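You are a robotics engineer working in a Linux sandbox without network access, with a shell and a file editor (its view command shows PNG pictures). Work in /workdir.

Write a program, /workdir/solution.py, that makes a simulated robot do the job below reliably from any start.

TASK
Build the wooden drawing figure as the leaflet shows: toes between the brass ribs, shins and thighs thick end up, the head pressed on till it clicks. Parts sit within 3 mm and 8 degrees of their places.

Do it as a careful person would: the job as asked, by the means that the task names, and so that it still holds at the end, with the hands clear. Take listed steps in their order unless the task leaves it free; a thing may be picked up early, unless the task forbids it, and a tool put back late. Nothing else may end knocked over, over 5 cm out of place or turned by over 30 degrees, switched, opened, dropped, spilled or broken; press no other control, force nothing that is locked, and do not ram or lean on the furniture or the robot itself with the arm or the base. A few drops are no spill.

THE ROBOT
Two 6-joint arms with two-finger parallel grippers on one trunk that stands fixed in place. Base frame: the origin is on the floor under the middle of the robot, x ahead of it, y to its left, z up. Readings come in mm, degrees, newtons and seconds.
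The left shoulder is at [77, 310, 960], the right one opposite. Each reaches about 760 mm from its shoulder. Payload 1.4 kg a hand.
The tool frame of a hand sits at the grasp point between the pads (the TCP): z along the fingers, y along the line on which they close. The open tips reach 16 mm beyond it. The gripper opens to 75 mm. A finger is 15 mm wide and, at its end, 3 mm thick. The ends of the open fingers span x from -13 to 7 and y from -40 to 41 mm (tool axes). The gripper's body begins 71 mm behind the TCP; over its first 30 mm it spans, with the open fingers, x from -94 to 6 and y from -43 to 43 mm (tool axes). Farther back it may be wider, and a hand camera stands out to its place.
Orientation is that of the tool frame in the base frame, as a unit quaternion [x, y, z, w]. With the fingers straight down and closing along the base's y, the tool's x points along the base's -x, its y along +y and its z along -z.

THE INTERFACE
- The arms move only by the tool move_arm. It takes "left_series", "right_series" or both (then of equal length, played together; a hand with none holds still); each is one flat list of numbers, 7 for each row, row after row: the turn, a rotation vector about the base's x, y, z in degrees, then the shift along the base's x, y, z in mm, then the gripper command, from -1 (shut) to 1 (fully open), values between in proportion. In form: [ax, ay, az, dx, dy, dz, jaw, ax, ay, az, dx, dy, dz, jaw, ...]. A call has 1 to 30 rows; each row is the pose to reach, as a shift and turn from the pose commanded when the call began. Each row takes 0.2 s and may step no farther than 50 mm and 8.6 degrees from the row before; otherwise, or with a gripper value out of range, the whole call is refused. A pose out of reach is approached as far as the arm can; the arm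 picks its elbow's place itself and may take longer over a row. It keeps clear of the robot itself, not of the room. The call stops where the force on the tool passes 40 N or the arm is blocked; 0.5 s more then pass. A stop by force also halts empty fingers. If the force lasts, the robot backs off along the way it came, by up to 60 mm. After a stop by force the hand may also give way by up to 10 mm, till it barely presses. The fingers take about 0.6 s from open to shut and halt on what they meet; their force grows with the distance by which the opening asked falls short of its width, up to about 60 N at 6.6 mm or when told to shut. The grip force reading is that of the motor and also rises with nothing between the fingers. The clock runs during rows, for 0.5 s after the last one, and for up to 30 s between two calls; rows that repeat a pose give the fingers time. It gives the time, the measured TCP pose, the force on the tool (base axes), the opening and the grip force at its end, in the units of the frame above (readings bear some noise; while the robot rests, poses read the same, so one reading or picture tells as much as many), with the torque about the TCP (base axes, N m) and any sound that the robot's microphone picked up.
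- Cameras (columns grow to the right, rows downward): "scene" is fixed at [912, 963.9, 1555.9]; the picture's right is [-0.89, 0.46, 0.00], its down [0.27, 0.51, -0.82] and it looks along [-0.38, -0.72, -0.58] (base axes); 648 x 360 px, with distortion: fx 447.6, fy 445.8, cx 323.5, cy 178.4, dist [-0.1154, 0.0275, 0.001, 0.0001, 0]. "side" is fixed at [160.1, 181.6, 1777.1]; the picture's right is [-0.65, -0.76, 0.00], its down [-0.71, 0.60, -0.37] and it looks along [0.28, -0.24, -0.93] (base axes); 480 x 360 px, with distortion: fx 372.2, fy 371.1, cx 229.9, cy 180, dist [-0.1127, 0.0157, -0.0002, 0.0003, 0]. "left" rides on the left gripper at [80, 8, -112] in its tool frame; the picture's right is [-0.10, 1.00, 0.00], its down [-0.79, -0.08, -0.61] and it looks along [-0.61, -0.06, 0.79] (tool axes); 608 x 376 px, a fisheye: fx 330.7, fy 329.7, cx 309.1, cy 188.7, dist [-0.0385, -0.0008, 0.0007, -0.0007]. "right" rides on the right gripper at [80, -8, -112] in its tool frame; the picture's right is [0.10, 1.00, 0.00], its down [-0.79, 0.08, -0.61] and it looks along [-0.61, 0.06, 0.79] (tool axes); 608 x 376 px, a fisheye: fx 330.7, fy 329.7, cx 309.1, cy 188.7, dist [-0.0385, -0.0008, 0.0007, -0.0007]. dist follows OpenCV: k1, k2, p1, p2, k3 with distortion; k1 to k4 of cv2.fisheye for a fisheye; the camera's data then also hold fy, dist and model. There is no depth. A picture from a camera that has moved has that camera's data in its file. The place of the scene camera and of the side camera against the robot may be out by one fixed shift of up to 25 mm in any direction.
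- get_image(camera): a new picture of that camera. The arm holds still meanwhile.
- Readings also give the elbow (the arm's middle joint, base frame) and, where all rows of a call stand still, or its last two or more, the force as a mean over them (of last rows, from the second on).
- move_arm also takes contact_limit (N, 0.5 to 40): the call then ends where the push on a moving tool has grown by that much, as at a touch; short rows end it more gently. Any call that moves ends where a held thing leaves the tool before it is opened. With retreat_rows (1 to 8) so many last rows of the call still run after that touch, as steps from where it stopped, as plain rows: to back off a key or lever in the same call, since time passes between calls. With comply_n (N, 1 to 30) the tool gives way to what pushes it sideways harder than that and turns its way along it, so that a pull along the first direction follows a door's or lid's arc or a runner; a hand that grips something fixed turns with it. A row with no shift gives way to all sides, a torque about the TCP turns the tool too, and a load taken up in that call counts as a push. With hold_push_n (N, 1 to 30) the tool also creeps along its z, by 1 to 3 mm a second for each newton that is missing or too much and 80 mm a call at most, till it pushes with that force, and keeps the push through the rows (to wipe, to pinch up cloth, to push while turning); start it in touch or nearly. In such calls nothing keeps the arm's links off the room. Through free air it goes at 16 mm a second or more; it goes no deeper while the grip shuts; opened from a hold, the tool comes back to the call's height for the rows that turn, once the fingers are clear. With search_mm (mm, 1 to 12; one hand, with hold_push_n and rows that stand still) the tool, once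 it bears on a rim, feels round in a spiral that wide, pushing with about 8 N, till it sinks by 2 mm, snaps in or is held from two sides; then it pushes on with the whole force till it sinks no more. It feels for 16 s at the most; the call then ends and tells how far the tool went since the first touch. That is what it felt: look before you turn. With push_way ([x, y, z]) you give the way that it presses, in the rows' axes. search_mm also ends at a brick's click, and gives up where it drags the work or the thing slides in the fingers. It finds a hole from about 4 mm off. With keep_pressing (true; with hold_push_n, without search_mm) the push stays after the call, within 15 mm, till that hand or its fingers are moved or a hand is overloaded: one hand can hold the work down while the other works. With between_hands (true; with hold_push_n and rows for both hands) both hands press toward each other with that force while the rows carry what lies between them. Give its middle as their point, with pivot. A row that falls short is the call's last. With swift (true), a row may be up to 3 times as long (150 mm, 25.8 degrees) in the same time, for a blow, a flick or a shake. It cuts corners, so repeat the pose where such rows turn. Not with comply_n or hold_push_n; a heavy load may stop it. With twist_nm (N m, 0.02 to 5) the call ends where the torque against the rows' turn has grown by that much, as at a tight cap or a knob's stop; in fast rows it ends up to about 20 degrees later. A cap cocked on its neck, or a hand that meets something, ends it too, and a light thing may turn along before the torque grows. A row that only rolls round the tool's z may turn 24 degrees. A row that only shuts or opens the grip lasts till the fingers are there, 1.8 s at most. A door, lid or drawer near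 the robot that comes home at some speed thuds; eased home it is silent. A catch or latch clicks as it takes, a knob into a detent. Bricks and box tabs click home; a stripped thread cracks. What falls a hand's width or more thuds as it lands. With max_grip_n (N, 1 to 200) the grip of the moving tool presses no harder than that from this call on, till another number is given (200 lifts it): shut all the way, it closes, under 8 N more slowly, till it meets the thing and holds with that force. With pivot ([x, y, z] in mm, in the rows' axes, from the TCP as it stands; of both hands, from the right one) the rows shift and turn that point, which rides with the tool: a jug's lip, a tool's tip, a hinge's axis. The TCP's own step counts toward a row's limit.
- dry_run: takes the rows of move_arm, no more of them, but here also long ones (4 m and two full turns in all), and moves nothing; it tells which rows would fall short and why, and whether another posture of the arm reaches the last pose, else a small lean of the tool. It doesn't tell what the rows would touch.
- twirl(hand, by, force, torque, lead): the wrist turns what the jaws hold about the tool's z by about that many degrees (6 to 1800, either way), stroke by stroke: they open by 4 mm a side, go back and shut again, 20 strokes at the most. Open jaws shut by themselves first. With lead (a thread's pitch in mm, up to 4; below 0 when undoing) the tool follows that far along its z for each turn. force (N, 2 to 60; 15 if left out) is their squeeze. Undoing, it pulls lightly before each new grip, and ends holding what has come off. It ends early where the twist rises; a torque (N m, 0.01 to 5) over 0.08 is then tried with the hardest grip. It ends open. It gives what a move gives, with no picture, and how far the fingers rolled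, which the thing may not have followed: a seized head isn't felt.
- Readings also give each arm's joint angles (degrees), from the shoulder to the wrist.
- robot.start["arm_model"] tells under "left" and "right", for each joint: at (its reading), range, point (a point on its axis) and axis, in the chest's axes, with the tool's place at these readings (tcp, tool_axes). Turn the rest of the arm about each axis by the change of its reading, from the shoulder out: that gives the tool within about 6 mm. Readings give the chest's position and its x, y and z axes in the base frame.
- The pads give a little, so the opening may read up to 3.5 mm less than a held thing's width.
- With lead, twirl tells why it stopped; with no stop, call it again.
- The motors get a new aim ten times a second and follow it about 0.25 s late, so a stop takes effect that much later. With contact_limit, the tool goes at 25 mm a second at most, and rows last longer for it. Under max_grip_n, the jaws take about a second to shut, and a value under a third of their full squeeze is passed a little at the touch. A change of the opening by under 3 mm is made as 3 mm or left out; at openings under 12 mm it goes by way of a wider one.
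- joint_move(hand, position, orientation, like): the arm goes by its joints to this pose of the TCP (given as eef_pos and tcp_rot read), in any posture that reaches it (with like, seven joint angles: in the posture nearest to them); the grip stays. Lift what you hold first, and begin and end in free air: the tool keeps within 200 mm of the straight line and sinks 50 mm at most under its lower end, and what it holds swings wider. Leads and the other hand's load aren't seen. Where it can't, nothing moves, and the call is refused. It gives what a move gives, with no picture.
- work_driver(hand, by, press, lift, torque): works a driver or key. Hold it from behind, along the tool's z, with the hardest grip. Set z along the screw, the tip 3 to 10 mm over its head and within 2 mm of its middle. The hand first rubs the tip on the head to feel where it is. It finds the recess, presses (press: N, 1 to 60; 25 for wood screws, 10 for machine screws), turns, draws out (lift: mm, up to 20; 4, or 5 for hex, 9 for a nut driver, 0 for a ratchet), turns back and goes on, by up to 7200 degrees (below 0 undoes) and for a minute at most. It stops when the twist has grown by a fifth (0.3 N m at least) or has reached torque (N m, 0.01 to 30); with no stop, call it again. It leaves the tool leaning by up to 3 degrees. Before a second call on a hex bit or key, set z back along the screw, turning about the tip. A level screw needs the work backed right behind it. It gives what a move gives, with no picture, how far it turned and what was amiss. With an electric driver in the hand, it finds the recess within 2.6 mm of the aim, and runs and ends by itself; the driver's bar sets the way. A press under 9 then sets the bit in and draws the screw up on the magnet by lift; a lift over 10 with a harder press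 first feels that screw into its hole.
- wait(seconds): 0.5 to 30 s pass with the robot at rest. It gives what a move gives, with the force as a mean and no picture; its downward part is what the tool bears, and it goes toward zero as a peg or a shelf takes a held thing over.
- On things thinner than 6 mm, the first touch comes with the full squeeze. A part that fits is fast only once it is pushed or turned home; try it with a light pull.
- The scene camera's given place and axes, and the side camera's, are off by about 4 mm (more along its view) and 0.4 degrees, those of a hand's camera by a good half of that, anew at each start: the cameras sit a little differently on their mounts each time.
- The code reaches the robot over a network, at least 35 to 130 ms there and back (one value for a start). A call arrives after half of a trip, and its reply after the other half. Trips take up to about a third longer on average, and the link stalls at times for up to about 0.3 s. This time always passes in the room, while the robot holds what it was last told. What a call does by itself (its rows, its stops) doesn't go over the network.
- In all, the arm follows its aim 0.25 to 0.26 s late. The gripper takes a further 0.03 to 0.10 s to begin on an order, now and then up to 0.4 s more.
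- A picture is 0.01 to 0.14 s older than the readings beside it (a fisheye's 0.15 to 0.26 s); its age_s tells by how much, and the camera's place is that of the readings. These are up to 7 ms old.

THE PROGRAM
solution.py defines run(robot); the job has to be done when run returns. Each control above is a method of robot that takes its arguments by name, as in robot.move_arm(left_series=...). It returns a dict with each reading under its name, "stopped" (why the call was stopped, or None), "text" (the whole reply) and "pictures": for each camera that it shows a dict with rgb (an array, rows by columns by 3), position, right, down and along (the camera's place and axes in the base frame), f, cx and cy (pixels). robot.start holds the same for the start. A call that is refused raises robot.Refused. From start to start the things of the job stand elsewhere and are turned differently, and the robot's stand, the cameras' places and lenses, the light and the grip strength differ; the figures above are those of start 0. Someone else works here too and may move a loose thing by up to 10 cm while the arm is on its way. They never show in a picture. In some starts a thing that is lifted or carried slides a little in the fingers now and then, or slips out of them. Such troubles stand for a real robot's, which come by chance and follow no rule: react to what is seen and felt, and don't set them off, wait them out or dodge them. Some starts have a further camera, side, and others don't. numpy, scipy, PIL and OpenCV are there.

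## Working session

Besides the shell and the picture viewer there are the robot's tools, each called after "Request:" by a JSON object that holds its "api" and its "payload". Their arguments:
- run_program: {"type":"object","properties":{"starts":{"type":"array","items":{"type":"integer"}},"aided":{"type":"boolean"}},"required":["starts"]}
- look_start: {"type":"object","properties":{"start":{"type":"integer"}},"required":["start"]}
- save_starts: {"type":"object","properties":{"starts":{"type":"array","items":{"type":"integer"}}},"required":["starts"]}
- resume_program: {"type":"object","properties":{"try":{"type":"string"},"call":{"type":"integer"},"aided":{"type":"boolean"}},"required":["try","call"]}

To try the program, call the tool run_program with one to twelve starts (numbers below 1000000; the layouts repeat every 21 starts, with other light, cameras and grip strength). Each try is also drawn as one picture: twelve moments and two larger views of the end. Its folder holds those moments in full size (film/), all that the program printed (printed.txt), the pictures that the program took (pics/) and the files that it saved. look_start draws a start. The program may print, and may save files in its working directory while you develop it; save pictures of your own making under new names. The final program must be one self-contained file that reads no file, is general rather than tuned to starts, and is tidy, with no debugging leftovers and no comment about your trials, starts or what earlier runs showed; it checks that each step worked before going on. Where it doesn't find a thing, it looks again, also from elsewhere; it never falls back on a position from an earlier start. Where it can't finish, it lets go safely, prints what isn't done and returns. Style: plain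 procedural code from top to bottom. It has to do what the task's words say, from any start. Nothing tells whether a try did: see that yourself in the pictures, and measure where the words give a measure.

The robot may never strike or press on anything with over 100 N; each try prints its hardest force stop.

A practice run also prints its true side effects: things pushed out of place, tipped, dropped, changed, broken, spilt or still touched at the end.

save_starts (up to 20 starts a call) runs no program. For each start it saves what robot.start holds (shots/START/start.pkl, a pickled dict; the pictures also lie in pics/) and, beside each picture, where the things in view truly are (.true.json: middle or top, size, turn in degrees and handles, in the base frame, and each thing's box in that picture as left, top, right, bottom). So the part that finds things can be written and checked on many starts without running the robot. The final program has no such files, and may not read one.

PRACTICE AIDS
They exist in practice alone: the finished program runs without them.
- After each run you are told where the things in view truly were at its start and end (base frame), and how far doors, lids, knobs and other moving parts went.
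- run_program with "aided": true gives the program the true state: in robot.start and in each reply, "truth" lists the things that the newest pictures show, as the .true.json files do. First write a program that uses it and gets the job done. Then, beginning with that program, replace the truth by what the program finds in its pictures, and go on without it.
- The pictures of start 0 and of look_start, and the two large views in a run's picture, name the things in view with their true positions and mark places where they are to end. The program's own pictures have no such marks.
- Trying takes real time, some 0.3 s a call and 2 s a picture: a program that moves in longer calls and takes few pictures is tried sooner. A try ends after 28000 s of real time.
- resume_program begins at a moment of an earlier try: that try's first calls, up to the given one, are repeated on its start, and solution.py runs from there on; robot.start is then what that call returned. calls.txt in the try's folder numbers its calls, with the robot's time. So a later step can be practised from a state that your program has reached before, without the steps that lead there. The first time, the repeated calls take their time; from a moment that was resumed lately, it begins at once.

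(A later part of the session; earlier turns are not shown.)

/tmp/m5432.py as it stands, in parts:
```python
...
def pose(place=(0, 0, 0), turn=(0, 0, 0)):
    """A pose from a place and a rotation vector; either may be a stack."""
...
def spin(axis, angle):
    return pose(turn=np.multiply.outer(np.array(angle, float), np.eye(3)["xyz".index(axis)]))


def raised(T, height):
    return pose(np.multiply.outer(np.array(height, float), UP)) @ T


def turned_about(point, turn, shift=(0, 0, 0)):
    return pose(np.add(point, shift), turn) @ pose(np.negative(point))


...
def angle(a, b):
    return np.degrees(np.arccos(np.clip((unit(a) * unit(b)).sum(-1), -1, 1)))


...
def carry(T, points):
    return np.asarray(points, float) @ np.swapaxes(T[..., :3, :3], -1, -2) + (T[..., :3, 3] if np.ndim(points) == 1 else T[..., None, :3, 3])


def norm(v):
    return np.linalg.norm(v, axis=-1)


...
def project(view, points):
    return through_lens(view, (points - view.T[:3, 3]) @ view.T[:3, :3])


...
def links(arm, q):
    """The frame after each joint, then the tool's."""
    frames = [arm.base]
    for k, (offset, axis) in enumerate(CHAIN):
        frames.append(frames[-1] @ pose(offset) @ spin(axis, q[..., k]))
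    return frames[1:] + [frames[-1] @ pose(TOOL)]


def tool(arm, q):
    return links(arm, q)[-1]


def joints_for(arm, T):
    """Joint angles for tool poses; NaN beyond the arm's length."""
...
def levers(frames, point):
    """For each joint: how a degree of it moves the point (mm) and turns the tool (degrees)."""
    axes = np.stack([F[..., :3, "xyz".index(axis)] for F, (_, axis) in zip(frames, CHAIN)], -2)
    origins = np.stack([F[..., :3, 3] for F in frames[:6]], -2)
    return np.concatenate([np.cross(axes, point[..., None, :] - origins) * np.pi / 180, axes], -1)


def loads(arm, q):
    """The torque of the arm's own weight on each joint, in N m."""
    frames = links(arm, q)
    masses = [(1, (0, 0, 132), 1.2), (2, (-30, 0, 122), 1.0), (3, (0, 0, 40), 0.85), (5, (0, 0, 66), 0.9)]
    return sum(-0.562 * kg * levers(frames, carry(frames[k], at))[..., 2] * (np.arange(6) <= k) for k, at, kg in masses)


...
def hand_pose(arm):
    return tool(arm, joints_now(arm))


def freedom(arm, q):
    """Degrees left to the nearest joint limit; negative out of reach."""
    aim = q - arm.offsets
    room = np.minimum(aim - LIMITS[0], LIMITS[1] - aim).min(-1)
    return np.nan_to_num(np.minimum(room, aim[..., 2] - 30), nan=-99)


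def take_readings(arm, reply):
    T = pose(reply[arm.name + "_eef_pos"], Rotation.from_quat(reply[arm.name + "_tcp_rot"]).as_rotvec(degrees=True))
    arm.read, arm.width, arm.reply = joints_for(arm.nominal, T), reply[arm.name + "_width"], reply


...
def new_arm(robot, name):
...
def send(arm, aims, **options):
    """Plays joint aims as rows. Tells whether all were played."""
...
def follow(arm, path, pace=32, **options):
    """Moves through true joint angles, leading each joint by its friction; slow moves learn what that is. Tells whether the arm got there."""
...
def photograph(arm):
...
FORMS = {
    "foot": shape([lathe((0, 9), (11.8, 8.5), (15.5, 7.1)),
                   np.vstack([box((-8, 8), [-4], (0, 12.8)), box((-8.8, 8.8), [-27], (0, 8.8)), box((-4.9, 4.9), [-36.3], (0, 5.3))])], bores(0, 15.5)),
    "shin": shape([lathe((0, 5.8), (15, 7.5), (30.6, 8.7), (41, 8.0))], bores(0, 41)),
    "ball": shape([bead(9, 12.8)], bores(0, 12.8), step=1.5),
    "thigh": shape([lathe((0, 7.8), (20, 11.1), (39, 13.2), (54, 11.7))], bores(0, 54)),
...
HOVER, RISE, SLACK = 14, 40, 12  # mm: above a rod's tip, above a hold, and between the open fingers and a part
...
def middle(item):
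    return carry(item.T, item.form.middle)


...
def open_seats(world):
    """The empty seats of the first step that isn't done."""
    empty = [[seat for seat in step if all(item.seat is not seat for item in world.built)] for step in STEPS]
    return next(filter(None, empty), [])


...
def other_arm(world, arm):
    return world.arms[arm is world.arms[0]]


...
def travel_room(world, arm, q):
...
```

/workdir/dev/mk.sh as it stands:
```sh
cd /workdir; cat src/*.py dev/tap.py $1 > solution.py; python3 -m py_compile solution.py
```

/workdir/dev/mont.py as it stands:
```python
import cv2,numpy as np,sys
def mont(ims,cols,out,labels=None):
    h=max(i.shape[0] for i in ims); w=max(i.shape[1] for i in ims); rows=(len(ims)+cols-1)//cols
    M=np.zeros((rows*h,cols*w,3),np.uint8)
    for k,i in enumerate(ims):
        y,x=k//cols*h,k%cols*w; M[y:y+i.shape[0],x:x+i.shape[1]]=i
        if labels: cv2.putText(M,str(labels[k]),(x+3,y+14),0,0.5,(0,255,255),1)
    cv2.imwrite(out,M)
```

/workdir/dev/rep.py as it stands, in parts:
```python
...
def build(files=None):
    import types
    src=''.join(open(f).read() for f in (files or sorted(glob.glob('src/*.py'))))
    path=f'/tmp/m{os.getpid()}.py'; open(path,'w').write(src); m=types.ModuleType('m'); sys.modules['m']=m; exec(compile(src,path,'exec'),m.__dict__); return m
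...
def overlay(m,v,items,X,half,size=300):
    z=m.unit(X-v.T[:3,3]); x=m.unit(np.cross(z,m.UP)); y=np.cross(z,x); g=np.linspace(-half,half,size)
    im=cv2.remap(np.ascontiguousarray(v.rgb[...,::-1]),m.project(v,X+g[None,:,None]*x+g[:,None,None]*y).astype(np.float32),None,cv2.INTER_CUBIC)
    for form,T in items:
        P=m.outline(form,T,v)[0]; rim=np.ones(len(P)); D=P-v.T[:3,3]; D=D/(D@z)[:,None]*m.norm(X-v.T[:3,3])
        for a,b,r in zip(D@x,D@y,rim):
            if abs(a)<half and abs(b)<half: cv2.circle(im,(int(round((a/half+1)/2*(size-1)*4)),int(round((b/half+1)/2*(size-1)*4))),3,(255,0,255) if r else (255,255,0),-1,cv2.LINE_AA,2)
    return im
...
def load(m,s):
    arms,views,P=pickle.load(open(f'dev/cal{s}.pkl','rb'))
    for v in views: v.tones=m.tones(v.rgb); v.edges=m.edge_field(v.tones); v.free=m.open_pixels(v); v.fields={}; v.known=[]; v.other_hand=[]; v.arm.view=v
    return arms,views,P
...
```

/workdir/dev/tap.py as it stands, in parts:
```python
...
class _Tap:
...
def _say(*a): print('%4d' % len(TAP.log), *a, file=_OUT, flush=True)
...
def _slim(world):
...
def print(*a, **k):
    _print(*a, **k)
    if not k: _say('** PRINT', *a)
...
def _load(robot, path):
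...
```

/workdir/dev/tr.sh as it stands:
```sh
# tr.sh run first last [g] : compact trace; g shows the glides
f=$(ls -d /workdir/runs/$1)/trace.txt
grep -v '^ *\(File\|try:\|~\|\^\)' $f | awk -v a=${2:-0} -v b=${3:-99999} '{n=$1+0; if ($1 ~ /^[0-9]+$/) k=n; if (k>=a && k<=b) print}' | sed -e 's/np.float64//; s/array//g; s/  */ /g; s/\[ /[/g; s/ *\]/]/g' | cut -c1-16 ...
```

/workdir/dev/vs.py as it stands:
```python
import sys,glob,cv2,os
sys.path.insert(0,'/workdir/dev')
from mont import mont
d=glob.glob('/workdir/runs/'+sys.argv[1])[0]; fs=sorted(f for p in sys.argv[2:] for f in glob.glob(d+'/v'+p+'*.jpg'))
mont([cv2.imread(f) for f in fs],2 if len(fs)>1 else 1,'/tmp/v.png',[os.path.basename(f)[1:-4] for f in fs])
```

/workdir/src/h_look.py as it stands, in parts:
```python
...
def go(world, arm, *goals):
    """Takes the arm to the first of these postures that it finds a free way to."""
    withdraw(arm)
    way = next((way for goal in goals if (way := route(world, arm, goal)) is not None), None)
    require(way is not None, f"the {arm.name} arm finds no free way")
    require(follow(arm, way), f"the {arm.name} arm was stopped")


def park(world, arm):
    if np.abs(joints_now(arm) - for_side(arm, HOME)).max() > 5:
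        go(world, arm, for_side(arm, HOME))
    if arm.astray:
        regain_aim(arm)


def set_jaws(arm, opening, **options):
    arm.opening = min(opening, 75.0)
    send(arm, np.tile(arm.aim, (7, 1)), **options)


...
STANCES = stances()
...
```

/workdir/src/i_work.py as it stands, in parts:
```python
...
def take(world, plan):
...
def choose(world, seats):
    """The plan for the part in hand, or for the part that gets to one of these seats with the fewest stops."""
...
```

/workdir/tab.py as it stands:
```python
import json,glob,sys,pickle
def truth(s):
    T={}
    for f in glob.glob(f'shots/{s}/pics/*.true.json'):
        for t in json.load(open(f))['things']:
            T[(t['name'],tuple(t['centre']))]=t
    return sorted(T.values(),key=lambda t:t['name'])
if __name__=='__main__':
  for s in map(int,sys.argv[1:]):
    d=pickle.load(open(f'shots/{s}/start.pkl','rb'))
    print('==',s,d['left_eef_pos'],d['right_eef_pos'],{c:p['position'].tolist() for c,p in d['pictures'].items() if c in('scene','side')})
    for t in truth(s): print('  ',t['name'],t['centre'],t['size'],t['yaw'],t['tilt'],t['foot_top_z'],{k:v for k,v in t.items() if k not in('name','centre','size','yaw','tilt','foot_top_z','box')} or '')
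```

```bash
cd /workdir; sh dev/tr.sh 023_start5 0 830 g | head -70; python3 dev/vs.py 023_start5 '*'
```

```text
 1 == advance chest 1
 7 examine chest conf 0.59 [408.2 -237.9 736.4] tilt 0.2 hd 110.9 [62, 56] 
 7 take chest left pitch 60>60 w 32.4 stop 0 cost 0.7 seat [516.8 -70. 957.8]
 13 take chest conf 0.63 [408.2 -238. 736.4] tilt 0.0 hd 110.9 [63] 
     | 779 [-1.3 1.5 -1.7] | 775 [-0.8 0.2 -0.4] | 771 [0.1 -0.5 1.6] | 766 [-0.2 -0.2 -1.3] | 806 [-1.4 2.6 -5.1]
 19 width 31.0
 19 thread chest left pitch 60 stop 0
 29 fit_figure pelvis conf 0.55 [516.7 -73.6 881.5] tilt 0.4 hd 95.3 [59, 48, 53] 
 29 fit_hold chest conf 0.52 [516.4 -72.1 995.8] tilt 1.4 hd 96.0 [52, 56, 42] [153. 153.]
 29 in hand [0.4 -0. -0.9] [0.1 0.8 -0.1] off [-0.4 1.9 12.5] [1.2 0.8 -0.6]
     | 1030 [0.6 1.4 -4.5] | 1024 [-0.5 1.4 -2.] | 1020 [-1.2 1.3 1.] | 1016 [1.2 -0.2 -2.9] | 1024 [-1.1 -0.3 0.6] | 1020 [-1.6 0.1 4.] | 1016 [-1.5 -0.4 -0.8] | 1024 [-1.7 1.3 -5.4] | 1020 [-0. 0.4 1.7] | 1016 [-1.7 0.5 -3.4] | 1024 [-1.5 0. -6.] | 1020 [-1.3 -0. 1.8] | 1016 [-0.6 -0.2 1.1] | 1010 [-0.5 -0.3 -1.4] | 1004 [-0.3 -0.1 1.5]
 53 fit_figure pelvis conf 0.53 [517.2 -73.4 883.] tilt 0.7 hd 96.0 [49, 51, 55] 
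 53 fit_hold chest conf 0.50 [516.5 -73.8 974.8] tilt 0.4 hd 96.4 [54, 45, 46] [100. 101.]
 53 in hand [0.2 -0.1 -0.3] [0. -0.2 0.5] off [-0.2 -0.1 -9.8] [-0.2 -0.4 0.2]
     | 987 [-0.3 -0.3 -2.3] | 957 [0.6 0. -1.5] | 1030 [0.1 -0.2 1.]
 66 fit_figure pelvis conf 0.48 [517.5 -74.4 881.8] tilt 0.5 hd 94.4 [47, 48] 
 66 check_seat chest conf 0.55 [517.5 -75.3 925.2] tilt 0.2 hd 96.8 [57, 50] 
 66 SEAT chest True
 66 == advance arm 2
 72 examine arm conf 0.57 [546.1 -365.6 852.7] tilt 3.7 hd -89.0 [51, 62] 
 72 take arm right pitch 57>54 w 21.6 stop 0 cost 3.4 seat [519.7 -123.5 968.1]
 76 take arm conf 0.58 [546.2 -365.7 852.7] tilt 3.7 hd -89.3 [58] 
     | 877 [0.7 -1.2 2.3] | 873 [-0.9 0. -3.] | 869 [0. -0.1 1.4] | 864 [0.5 -0.3 4.4] | 904 [0.6 0.4 -1.3]
 82 width 19.8
 82 thread arm right pitch 54 stop 0
 93 fit_figure chest conf 0.52 [517.2 -75.1 925.7] tilt 0.0 hd 96.8 [53, 52, 50] 
 93 fit_hold arm conf 0.49 [520.2 -116.8 985.5] tilt 3.1 hd -79.1 [42, 58, 46] [200. 199.]
 93 in hand [-0.9 0.5 0.3] [-4. -3.1 -1.9] off [-1.8 -1.2 13.2] [3.1 0.4 4.2]
     | 999 [0.1 -0.9 1.5] | 995 [-0.4 0.3 0.3] | 991 [0.5 0.1 2.7] | 984 [-0.1 -0.2 -2.] | 978 [0.1 0.1 0.8]
 108 fit_figure chest conf 0.52 [517.3 -75.3 925.6] tilt 0.5 hd 98.2 [49, 56, 50] 
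 108 fit_hold arm conf 0.51 [522.1 -115.4 964.3] tilt 0.6 hd -82.9 [43, 56, 54] [251. 256.]
 108 in hand [-1. 0.1 -0.8] [-0.3 0.6 -0.4] off [-1.1 0.4 -8.2] [-0.6 -0.2 -0.9]
     | 971 [1.6 0.2 6.2] | 999 [-0.8 0.1 -2.1]
 119 fit_figure chest conf 0.57 [517.7 -75.7 925.5] tilt 0.3 hd 99.0 [51, 64] 
 119 check_seat arm conf 0.57 [524.2 -115.5 957.] tilt 4.1 hd -79.5 [49, 65] 
 119 SEAT arm True
 119 == advance arm 1
 125 examine arm conf 0.56 [542.4 -327.3 853.] tilt 4.3 hd 90.4 [57, 54] 
 125 take arm right pitch 39>42 w 21.6 stop 0 cost 4.1 seat [509.4 -42.5 972.7]
 129 take arm conf 0.46 [542.7 -327.1 852.8] tilt 4.3 hd 90.2 [46] 
     | 882 [0.2 -0.8 0.3] | 878 [0.3 -0.7 0.1] | 874 [0.8 -0.6 -0.3] | 869 [-0.9 0.4 -1.2] | 909 [-0.4 -0.2 -1.8]
 135 width 19.6
 135 thread arm right pitch 42 stop 0
 146 fit_figure chest conf 0.50 [518. -74.1 925.1] tilt 0.4 hd 99.6 [50, 51, 49] 
 146 fit_hold arm conf 0.50 [509.9 -37. 985.6] tilt 2.3 hd 98.2 [52, 44, 50] [205. 221.]
 146 in hand [0. -0.3 -1.4] [-1. -0.1 1.5] off [-1.8 -3.2 13.1] [0.5 2.2 -0.6]
     | 998 [-0.4 -0.2 1.1] | 994 [-0.7 -0.2 -0.9] | 990 [-0.3 -0. 1.9] | 983 [-0. 0.1 -0.4] | 977 [0.5 -0.2 3.1]
 160 fit_figure chest conf 0.46 [517.7 -72.7 925.4] tilt 0.7 hd 99.6 [42, 45, 50] 
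 160 fit_hold arm conf 0.50 [511.9 -33.2 965.7] tilt 0.6 hd 97.2 [55, 37, 55] [191. 207.]
 160 in hand [-0.3 0.2 0.5] [0.8 0.7 1.1] off [0.5 -0.3 -6.7] [-0.6 -0.3 -1.3]
     | 971 [1.8 -0.2 0.5] | 1003 [0.4 -0.2 -1.3]
 170 fit_figure chest conf 0.48 [518.3 -74.5 925.] tilt 0.4 hd 99.0 [46, 50] 
 170 check_seat arm conf 0.54 [512.7 -33.7 956.5] tilt 4.2 hd 95.5 [52, 55] 
 170 SEAT arm True
 170 real 343 cpu 23 {'route': 8, 'photograph': 1, 'look': 10, 'search': 2, 'fit': 2, 'agreement': 0, 'plan_move': 2, 'glide': 0, 'take': 1, 'fit_hold': 4, 'sight_in
```

View /tmp/v.png

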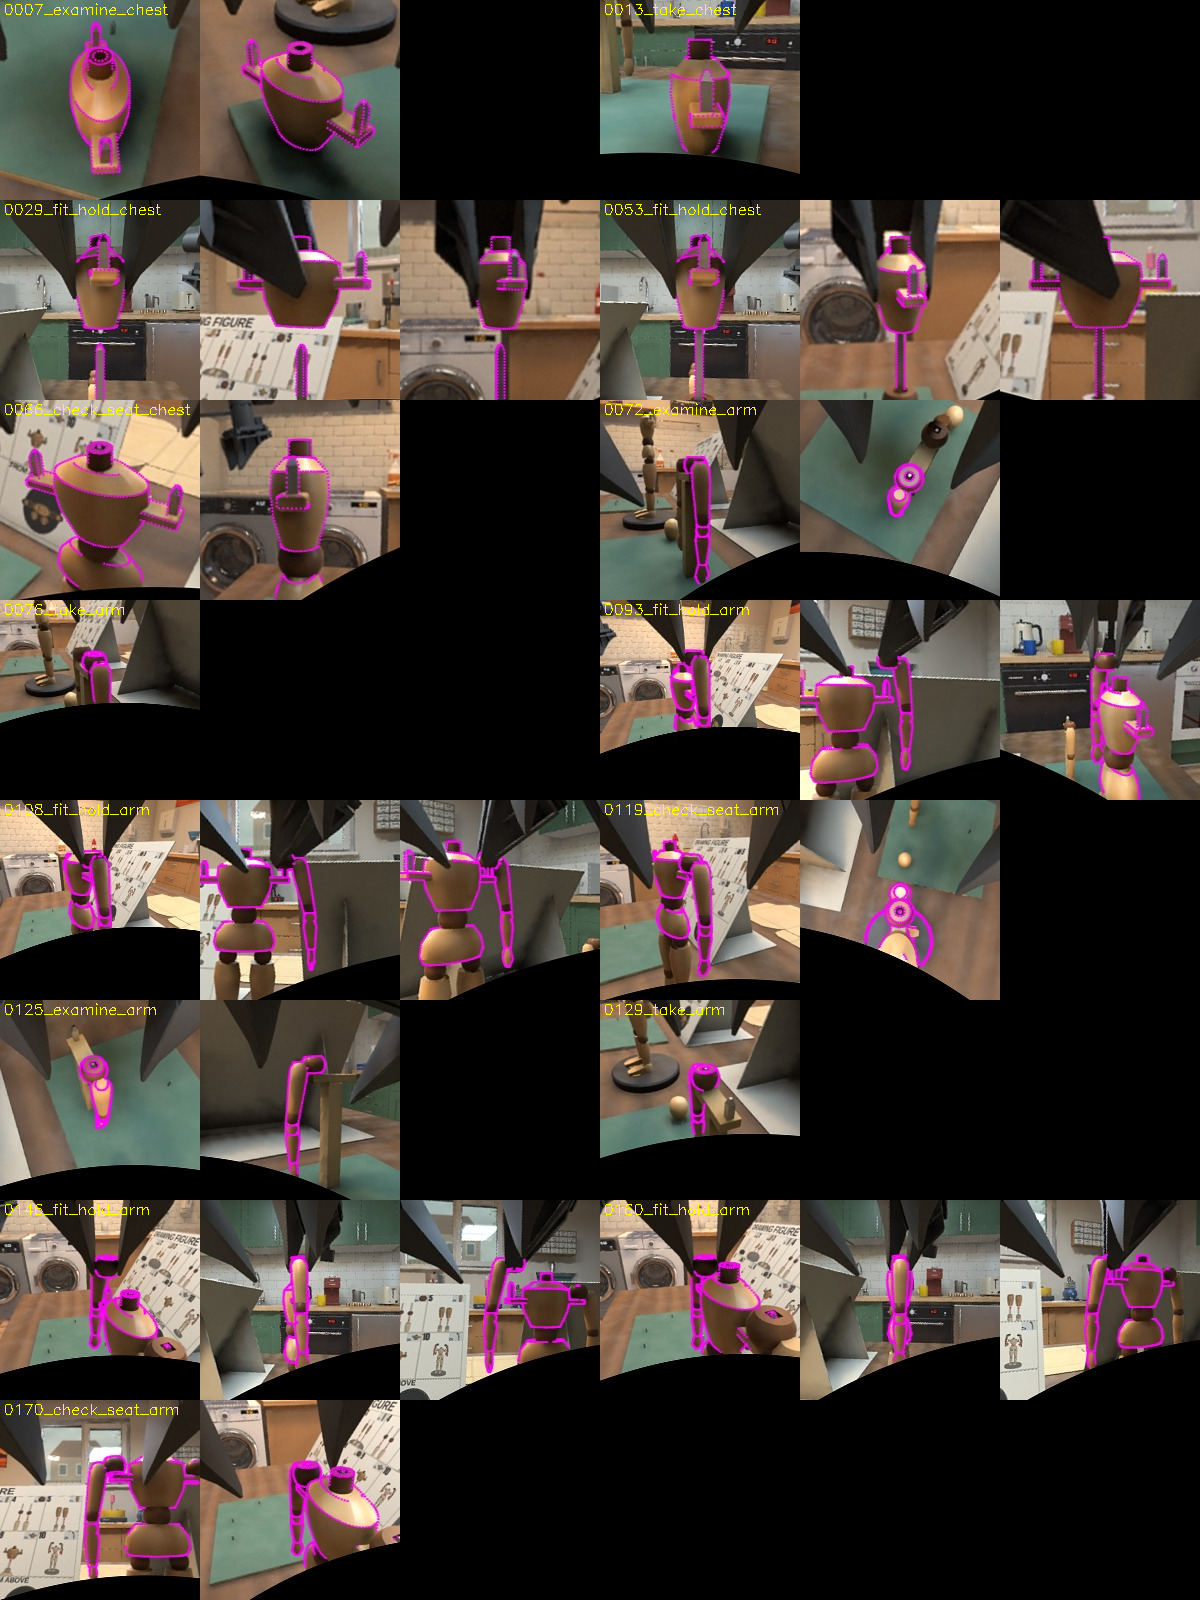

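```bash
cd /workdir && ls runs/023_start5/pics | grep png | tr '\n' ' ' | cut -c1-900; python3 - <<'E'
import cv2,glob,numpy as np
fs=sorted([f for f in glob.glob('/workdir/runs/023_start5/pics/*.png') if not f.split('/')[-1].startswith('000')],key=lambda f:int(f.split('/')[-1].split('_')[0]))
print(len(fs))
ims=[cv2.imread(fs[k])[::-1,::-1] for k in (-24,-23,-1,-2)]
cv2.imwrite('/tmp/v.png',cv2.resize(np.vstack([np.hstack(ims[:2]),np.hstack(ims[2:])]),None,fx=1.3,fy=1.3,interpolation=cv2.INTER_CUBIC))
E
```

```text
1003_left.png 1012_left.png 1015_right.png 1018_right.png 1037_left.png 1040_right.png 1043_right.png 1054_right.png 1057_right.png 1060_right.png 1063_right.png 1067_right.png 1076_right.png 1080_left.png 1083_left.png 1092_right.png 1096_left.png 1099_left.png 1107_right.png 1111_right.png 1114_right.png 1117_right.png 1121_right.png 1130_right.png 1133_left.png 1138_left.png 1146_right.png 1149_left.png 1152_left.png 1160_right.png 1163_right.png 991_right.png 994_right.png 997_right.png 
34
```

View /tmp/v.png

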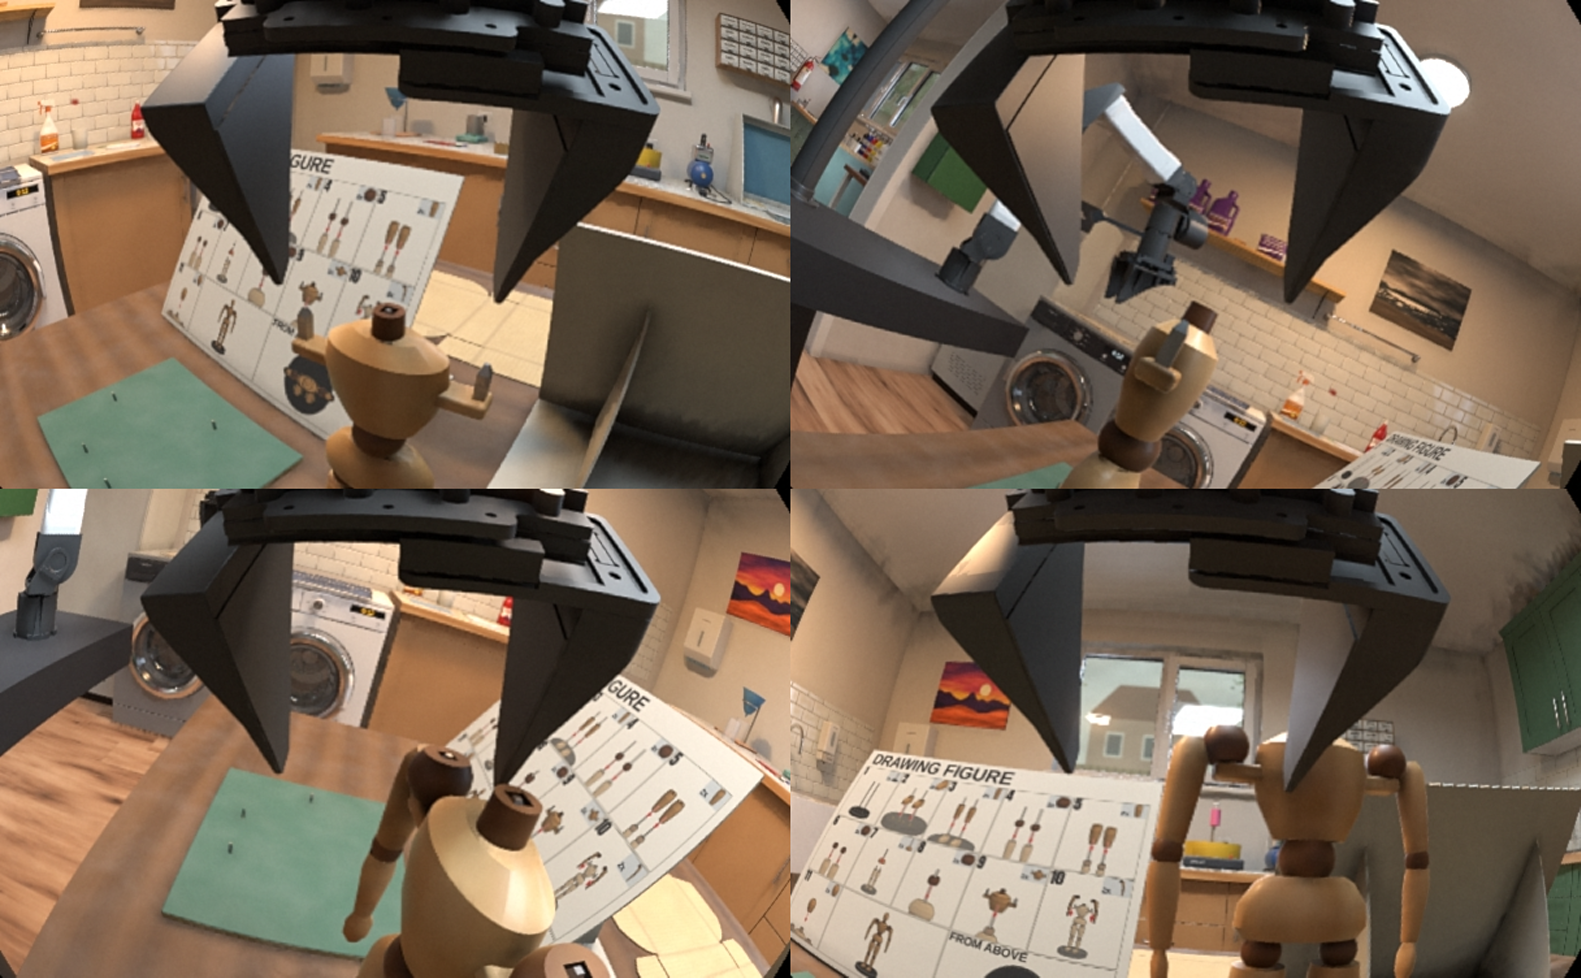

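```bash
cd /workdir && tail -1 runs/023_start5/calls.txt; cat > dev/x1.py <<'E'

def _aimed(world, arm, point, eye_dir, far):
    P = pose(point) @ STANCES; q = joints_for(arm, P); ok = freedom(arm, q) > 4; q = q[ok]
    eyes = (P[ok] @ arm.mount)[:, :3, 3] - point
    q = q[np.argsort(angle(eyes, np.array(eye_dir, float)) + 0.2 * np.abs(norm(eyes) - far))][:120]
    q = q[travel_room(world, arm, q) > 12]
    go(world, arm, *q[:5]); return photograph(arm)
def run(robot):
    global TAP
    TAP = _Tap(robot); t = _time.time(); V = []
    try:
        world = _load(TAP, '/workdir/runs/023_start5/wend.pkl')
        L, R = world.arms
        park(world, R)
        lf = max(world.leaflets, key=lambda l: l.T[1, 3])
        V.append(_aimed(world, L, carry(lf.T, (-70, 150, 45)), (-1, 0, 0.5), 175))
        V.append(_aimed(world, L, carry(lf.T, (-70, 60, 45)), (-1, 0, 0.5), 175))
        park(world, L)
        plan = choose(world, open_seats(world))
        take(world, plan)
        arm = plan.arm; helper = other_arm(world, arm)
        go(world, arm, joints_for(arm, raised(plan.end, 10 + HOVER + 15)))
        V.append(photograph(arm))
        X = carry(hand_pose(arm) @ plan.item.in_hand, (0, 0, 5))
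        for d in ((-1, helper.side * 0.6, -0.7), (-0.2, helper.side, -0.7), (-1, helper.side * 0.6, 0)):
            V.append(_aimed(world, helper, X, d, 175))
        park(world, helper)
    except Exception: _say(_tb.format_exc()); print(_tb.format_exc()[-300:])
    _pickle.dump([{k: x for k, x in vars(v).items() if k in ('rgb', 'T', 'hand', 'width', 'f', 'centre', 'dist', 'free')} for v in V], open('views.pkl', 'wb'))
    _pickle.dump(_slim(world), open('wend.pkl', 'wb'))
    _pickle.dump(TAP.log, open('log.pkl', 'wb')); _say('real %.0f cpu %.0f' % (_time.time() - t, _time.process_time()), {k: round(v) for k, v in _CPU.items()})
E
sh dev/mk.sh dev/x1.py
```

```text
1091 2525.8 s get_image
```

Request:
{"api": "resume_program", "payload": {"try": "023_start5", "call": 1091}}

```text
start 5: the program ran to its end; ended at 2613 s after 37 calls; force stops 0; side effects: fig head is still touched; picture: runs/024_start5/film.png
truly, at the start (base frame, mm): figure stand middle [449.0, -69.0, 817.0], turned -87.0 degrees; wooden foot middle [350.0, 44.0, 738.0], turned -57.0 degrees; wooden foot middle [330.0, -33.0, 738.0], turned 12.0 degrees; wooden shin middle [419.0, 150.0, 759.0], turned -91.0 degrees; wooden shin middle [492.0, 268.0, 759.0], turned -91.0 degrees; small joint ball middle [335.0, -102.0, 736.0], turned -149.0 degrees; small joint ball middle [568.0, 216.0, 745.0], turned 140.0 degrees; wooden thigh middle [571.0, 141.0, 766.0], turned 92.0 degrees; wooden thigh middle [420.0, 210.0, 766.0], turned -91.0 degrees; small joint ball middle [474.0, 362.0, 736.0], turned -114.0 degrees; small joint ball middle [564.0, 68.0, 745.0], turned -27.0 degrees; wooden pelvis middle [607.0, -193.0, 781.0], turned -95.0 degrees; large waist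 ball middle [319.0, -318.0, 738.0], turned -152.0 degrees; wooden chest middle [404.0, -245.0, 768.0], turned -70.0 degrees; wooden arm middle [540.0, -383.0, 811.0], turned -90.0 degrees; wooden arm middle [540.0, -328.0, 811.0], turned 90.0 degrees
truly, at the end (base frame, mm): figure stand middle [517.0, -85.0, 817.0], turned -87.0 degrees; wooden foot middle [504.0, -104.0, 756.0], turned -86.0 degrees; wooden foot middle [501.0, -68.0, 756.0], turned -85.0 degrees; wooden shin middle [515.0, -68.0, 784.0], turned -155.0 degrees; wooden shin middle [518.0, -102.0, 784.0], turned -51.0 degrees; small joint ball middle [518.0, -103.0, 878.0], turned 152.0 degrees; small joint ball middle [517.0, -104.0, 811.0], turned 45.0 degrees; wooden thigh middle [516.0, -67.0, 845.0], turned 23.0 degrees; wooden thigh middle [518.0, -103.0, 845.0], turned -90.0 degrees; small joint ball middle [516.0, -67.0, 878.0], turned -103.0 degrees; small joint ball middle [516.0, -68.0, 811.0], turned -67.0 degrees; wooden pelvis middle [517.0, -84.0, 935.0], turned -87.0 degrees; large waist ball middle [517.0, -84.0, 920.0], turned -14.0 degrees; wooden chest middle [517.0, -85.0, 957.0], turned -84.0 degrees; wooden arm middle [522.0, -132.0, 915.0], turned -84.0 degrees; wooden arm middle [560.0, 81.0, 749.0], turned -12.0 degrees
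```

```bash
cd /workdir && sh dev/tr.sh 024_start5 0 830 g | head -30; python3 - <<'E'
import cv2,glob,numpy as np
fs=sorted([f for f in glob.glob('/workdir/runs/024_start5/pics/*.png') if not f.split('/')[-1].startswith('000')],key=lambda f:int(f.split('/')[-1].split('_')[0]))
print(fs)
ims=[cv2.imread(f)[::-1,::-1] for f in fs]
cv2.imwrite('/tmp/v.png',np.vstack([np.hstack(ims[k:k+3]) for k in (0,3,6)]))
E
```

```text
 15 examine head conf 0.73 [537.1 -230.5 736.1] tilt 1.5 hd -1.2 [76, 67] 
 15 take head right pitch 54>54 w 26.8 stop 0 cost 0.3 seat [513.2 -76.5 1004.8]
 19 take head conf 0.70 [537.2 -230.1 736.2] tilt 0.0 hd -1.3 [70] 
     | 770 [0.1 -0.3 -0.3] | 766 [-1. -0.2 -1.] | 762 [-0.2 -0.9 -0.6] | 757 [0.6 0.4 0.9] | 797 [0.2 0.2 -0.5]
 25 width 25.0
 38 real 58 cpu 5 {'route': 2, 'photograph': 0, 'look': 1, 'search': 0, 'fit': 0, 'agreement': 0, 'plan_move': 0, 'glide': 0, 'take': 0}
['/workdir/runs/024_start5/pics/1165_right.png', '/workdir/runs/024_start5/pics/1169_left.png', '/workdir/runs/024_start5/pics/1172_left.png', '/workdir/runs/024_start5/pics/1176_right.png', '/workdir/runs/024_start5/pics/1179_right.png', '/workdir/runs/024_start5/pics/1183_right.png', '/workdir/runs/024_start5/pics/1192_right.png', '/workdir/runs/024_start5/pics/1195_left.png', '/workdir/runs/024_start5/pics/1198_left.png', '/workdir/runs/024_start5/pics/1201_left.png']
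```

View /tmp/v.png

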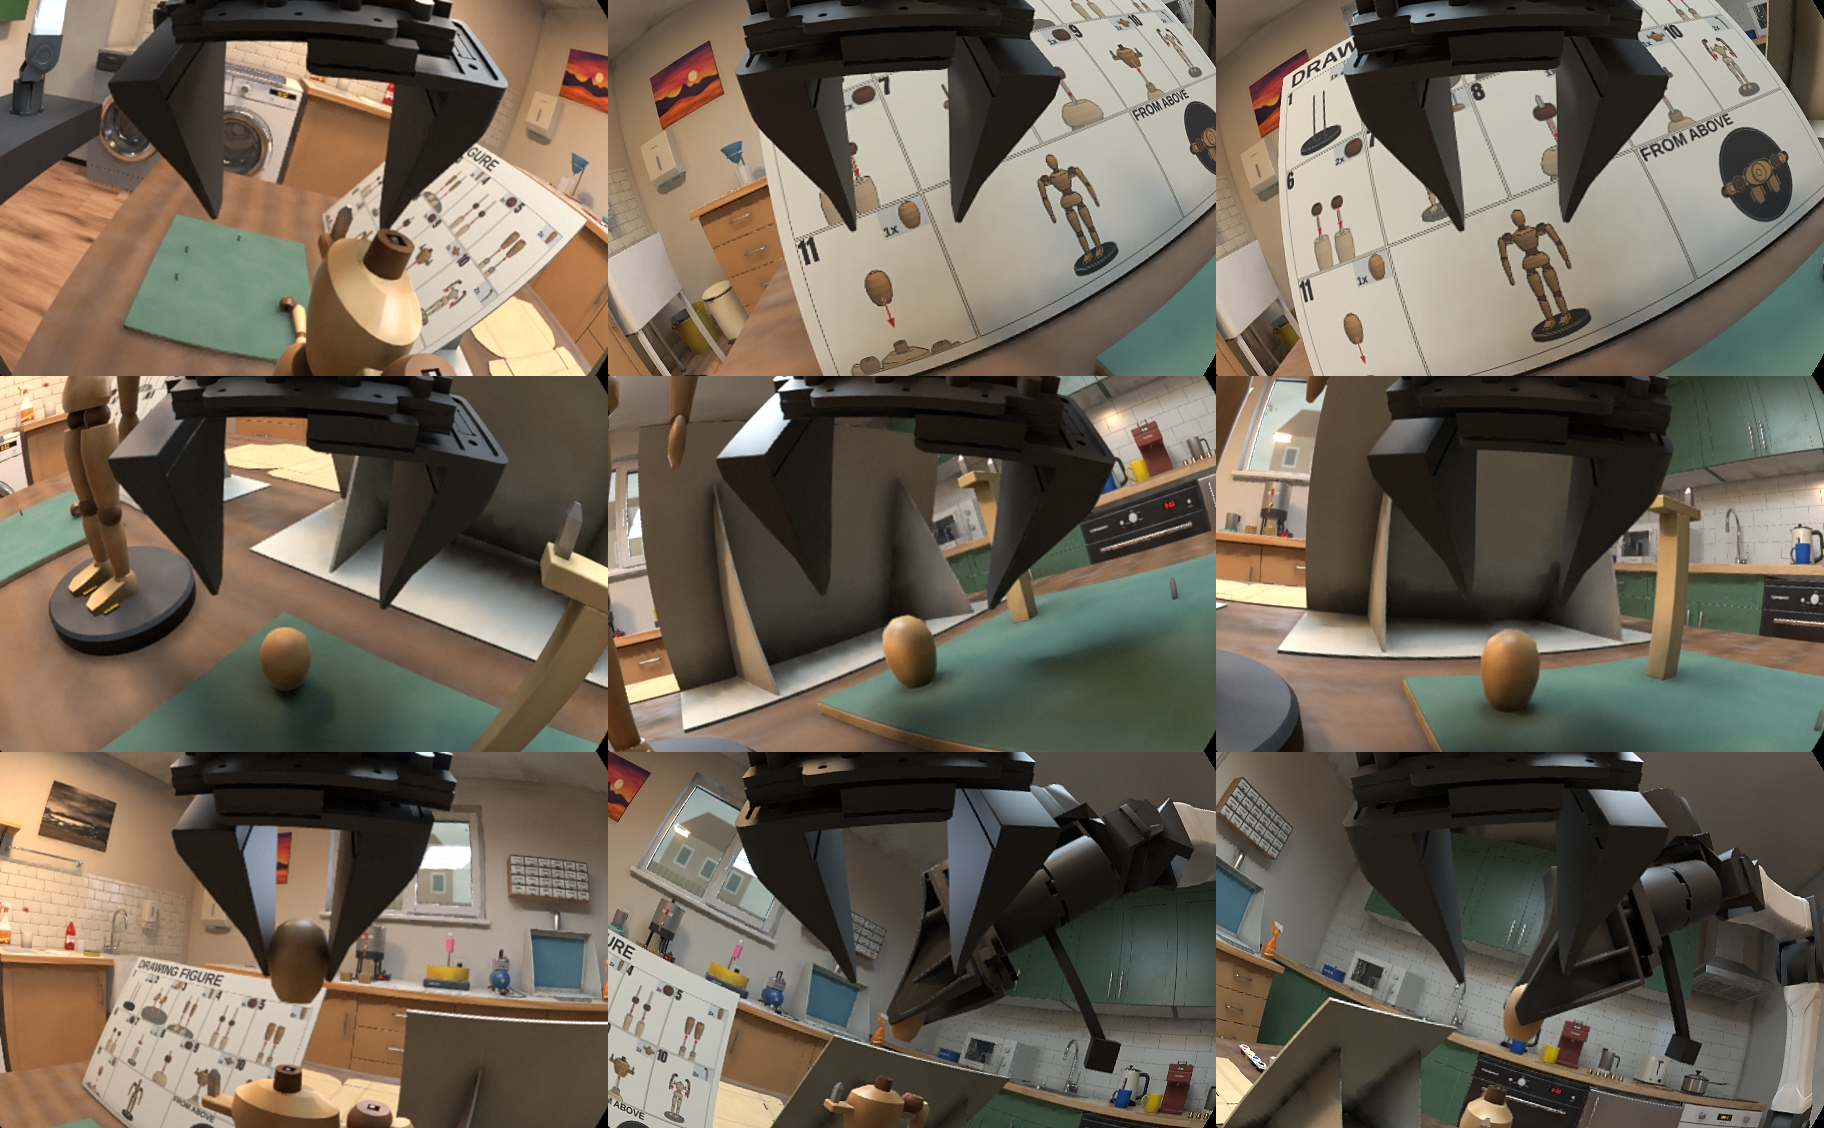

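```bash
cd /workdir && python3 - <<'E'
import cv2,glob,numpy as np
d='/workdir/runs/024_start5/pics/'
def c(f,x,y,h,k=400): 
    im=cv2.imread(d+f)[::-1,::-1]; im=cv2.getRectSubPix(im,(2*h,2*h),(x,y)); return np.uint8(255*(cv2.resize(im,(k,k),interpolation=cv2.INTER_CUBIC)/255.)**0.6)
A=[c('1169_left.png',290,315,62),c('1169_left.png',470,215,70),c('1172_left.png',540,170,55)]
B=[c('1192_right.png',295,255,95),c('1195_left.png',297,268,30),c('1198_left.png',305,265,35)]
cv2.imwrite('/tmp/v.png',np.vstack([np.hstack(A),np.hstack(B)]))
E
```

```text
(no output)
```

View /tmp/v.png

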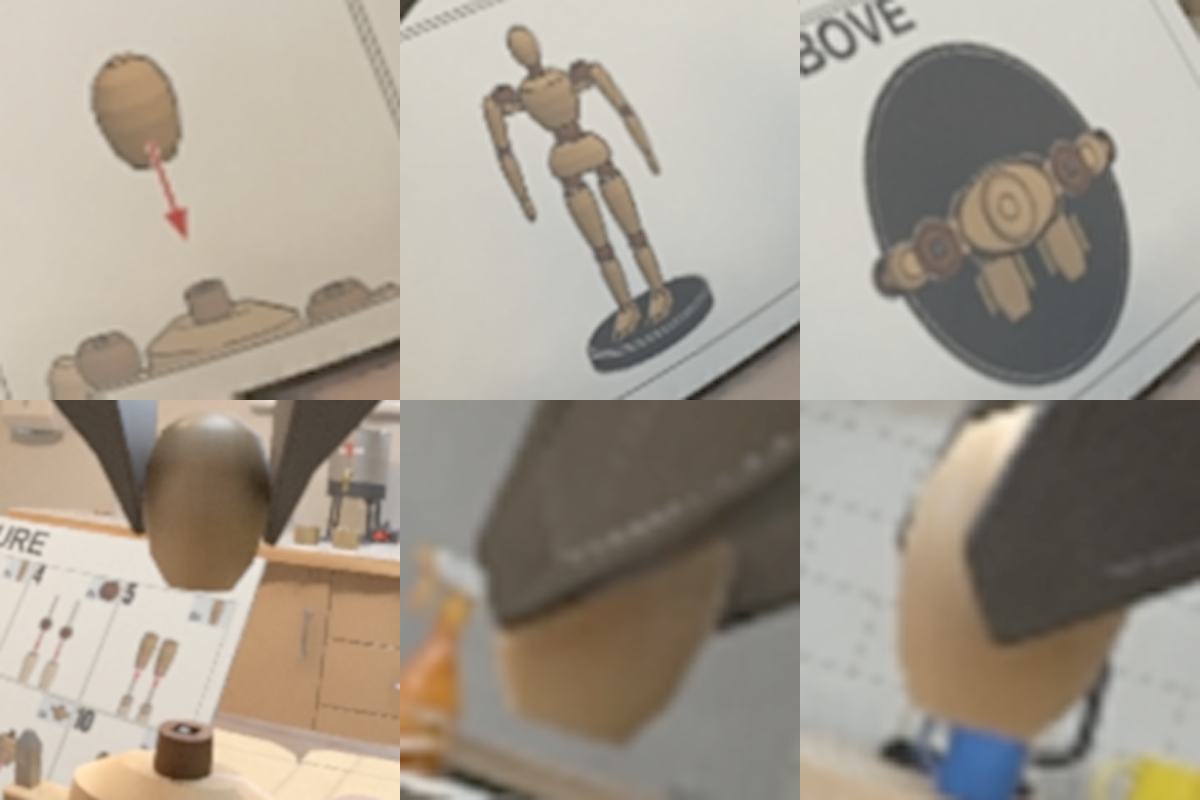

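```bash
cd /workdir && cat > /tmp/d3.py <<'E'
import sys; sys.path.insert(0,'/workdir/dev')
from rep import *
m=build(); R=[]
for s in (0,1,2,3,4,6,7,8,9,10,12,13,18,19,20):
    arms,views,w,C=pickle.load(open(f'dev/det{s}.pkl','rb'))
    h=[c for c in C if c.kind=='head'][0]; h.form=m.FORMS['head']; X=m.middle(h)
    print(s,X.round(),'tilt %.0f'%m.angle(h.T[:3,2],m.UP),round(h.score))
    for v in views:
        d=v.T[:3,3]-X; a=m.angle(d,-h.T[:3,2]); p=m.project(v,X)
        if a<60 and 20<p[0]<590 and 170<p[1]<360: R.append((m.norm(d)*(1+a/90),s,overlay(m,v,[],X,26,200)))
R.sort(key=lambda r:r[0]); mont([r[2] for r in R[:18]],6,'/tmp/v.png',[str(r[1]) for r in R[:18]])
E
python3 /tmp/d3.py
```

```text
0 [ 520. -204.  743.] tilt 86 22
1 [556. -62. 739.] tilt 81 22
2 [ 573. -288.  750.] tilt 89 17
3 [ 513. -185.  752.] tilt 85 22
4 [ 487. -238.  753.] tilt 1 24
6 [ 560. -375.  747.] tilt 84 21
7 [ 592. -202.  750.] tilt 2 23
8 [ 577. -272.  745.] tilt 86 27
9 [ 513. -227.  746.] tilt 88 23
10 [ 553. -188.  736.] tilt 83 18
12 [ 620. -194.  748.] tilt 4 24
13 [569. -86. 755.] tilt 84 28
18 [621.  53. 743.] tilt 84 16
19 [632. -27. 738.] tilt 85 19
20 [ 521. -105.  745.] tilt 83 16
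```

View /tmp/v.png

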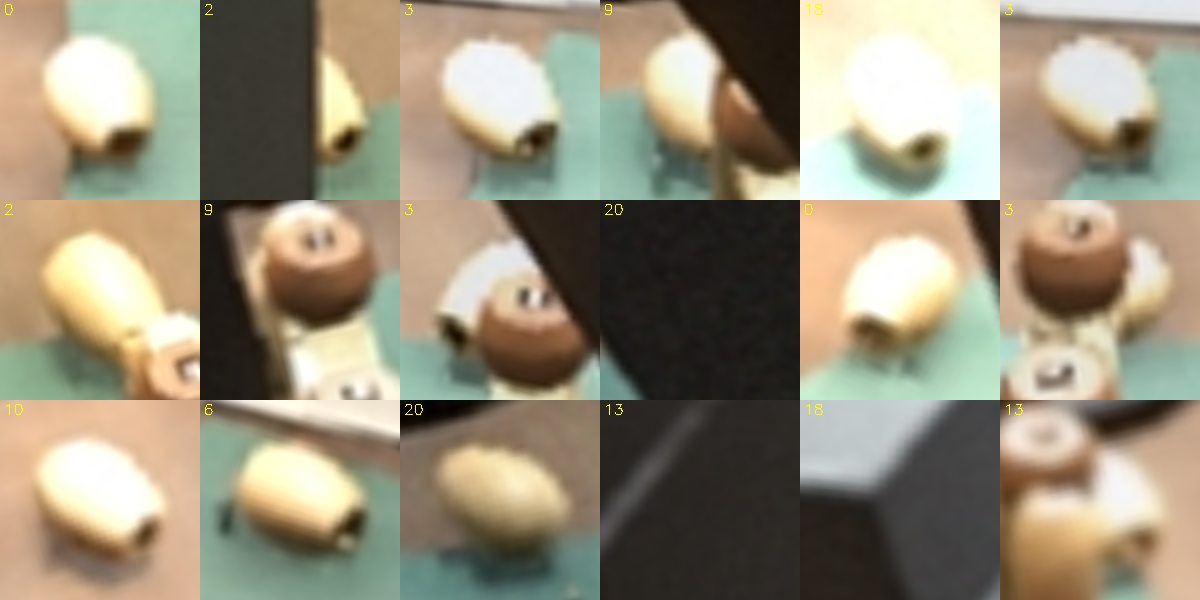

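```bash
cd /workdir && cat > /tmp/d4.py <<'E'
import sys; sys.path.insert(0,'/workdir/dev')
from rep import *
from types import SimpleNamespace as NS
m=build()
for run in ('021_start5','021_start2'):
    L=pickle.load(open(f'runs/{run}/log.pkl','rb')); robot=NS(start=L[0][2]); A={n:m.new_arm(robot,n) for n in('left','right')}; C={n:m.tool(a.nominal,a.aim) for n,a in A.items()}; D=[]
    for name,k,r in L[1:]:
        if name!='move_arm' or isinstance(r,str): continue
        if r['stopped'] or 'short by' in r['text']: print('stop'); break
        for n,a in A.items():
            if n+'_series' in k:
                row=np.array(k[n+'_series'][-7:]); T=C[n].copy(); T[:3,:3]=m.pose(turn=row[:3])[:3,:3]@T[:3,:3]; T[:3,3]+=row[3:6]; C[n]=T
                m.take_readings(a,r); aim=m.joints_for(a.nominal,T); fr=m.links(a.nominal,a.read); J=m.levers(fr,fr[6][:3,3])
                F=np.array(r.get(n+'_mean force',r[n+'_force'])); tau=J[:,:3]@F*180/np.pi/1000+J[:,3:]@np.array(r[n+'_ft_torque'])
                D.append(np.r_[aim-a.read,tau,m.loads(a,a.read),F,(m.tool(a.nominal,a.read)-T)[:3,3]])
    D=np.array(D); print(run,len(D))
    for j in range(6):
        X=np.c_[D[:,j],D[:,12+j],np.ones(len(D))]; c=np.linalg.lstsq(X,D[:,6+j],rcond=None)[0]; print(j,'Nm/deg %.3f load %.3f const %.3f'%tuple(c),'res %.3f'%(X@c-D[:,6+j]).std(),'range',D[:,j].min().round(1),D[:,j].max().round(1))
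    print(D[np.argsort(-D[:,20])[:5],18:])
E
python3 /tmp/d4.py
```

```text
021_start5 870
0 Nm/deg -0.620 load 0.000 const -0.065 res 0.500 range -0.7 0.6
1 Nm/deg -0.115 load -0.010 const -0.051 res 0.781 range -1.6 1.9
2 Nm/deg -1.425 load -0.069 const 0.243 res 0.988 range -2.4 1.6
3 Nm/deg 0.392 load 0.126 const -0.048 res 0.957 range -1.6 1.6
4 Nm/deg -0.029 load -0.190 const 0.001 res 0.171 range -1.2 1.3
5 Nm/deg -0.106 load 0.000 const -0.012 res 0.143 range -1.0 1.4
[[ 2.2   2.11  7.04  4.32  1.14 19.02]
 [ 1.87  2.69  6.47 -0.86 -0.24 13.77]
 [ 4.61  4.53  4.76 -0.09  1.67  3.5 ]
 [-0.6   0.1   4.7  -0.2   0.3   5.18]
 [10.22  4.48  4.65 -0.69 -0.26 -6.83]]
021_start2 785
0 Nm/deg -0.350 load 0.000 const -0.045 res 0.427 range -2.0 0.9
1 Nm/deg -0.241 load -0.017 const 0.086 res 0.759 range -2.0 2.1
2 Nm/deg -0.794 load -0.202 const 0.986 res 1.104 range -3.5 3.3
3 Nm/deg 0.113 load -0.128 const 0.094 res 0.912 range -1.9 1.8
4 Nm/deg 0.011 load -0.132 const 0.012 res 0.166 range -1.5 0.9
5 Nm/deg -0.122 load 0.000 const -0.004 res 0.134 range -1.4 1.2
[[10.1   4.53  4.69 -0.42  0.1  -5.3 ]
 [ 9.75  4.51  4.47 -0.32  1.1  -4.8 ]
 [10.26 -3.54  4.33  1.69 -1.89 -4.83]
 [-0.06 -2.79  4.32  5.51 -6.57 12.79]
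 [ 9.29 -4.05  4.17 -0.94  1.19 -7.45]]
```

```bash
cd /workdir && cat > dev/x2.py <<'E'

def run(robot):
    global TAP
    TAP = _Tap(robot); D = []
    arm = new_arm(TAP, 'right')
    T = pose((430, -560, 800)) @ spin('z', -30) @ spin('y', 180 - 35)
    follow(arm, [joints_for(arm, raised(T, 150))]); follow(arm, [joints_for(arm, T)]); set_jaws(arm, 0)
    def at(P):
        send(arm, np.tile(joints_for(arm.nominal, P), (5, 1)))
        r = arm.reply; D.append(np.r_[arm.aim, arm.read, r['right_mean force'], r['right_ft_torque']])
        _say((tool(arm.nominal, arm.read) - P)[:3, 3], arm.aim - arm.read, r['right_mean force'])
    for z in range(-30, -111, -8): at(raised(T, z))
    P = raised(T, -102)
    for d, t in [((0, 8, 0), (0, 0, 0)), ((0, -8, 0), (0, 0, 0)), ((0, 0, 0), (6, 0, 0)), ((0, 0, 0), (-6, 0, 0)), ((0, 0, 0), (0, 0, 6)), ((0, 0, 0), (0, 0, -6)), ((0, 0, 0), (0, 6, 0)), ((0, 0, 0), (0, -6, 0)), ((10, 0, 0), (0, 0, 0)), ((-10, 0, 0), (0, 0, 0))]:
        at(turned_about(P[:3, 3], t, d) @ P)
    for z in range(-94, -40, 8): at(raised(T, z))
    _pickle.dump(D, open('D.pkl', 'wb')); _pickle.dump(TAP.log, open('log.pkl', 'wb'))
E
sh dev/mk.sh dev/x2.py
```

```text
(no output)
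```

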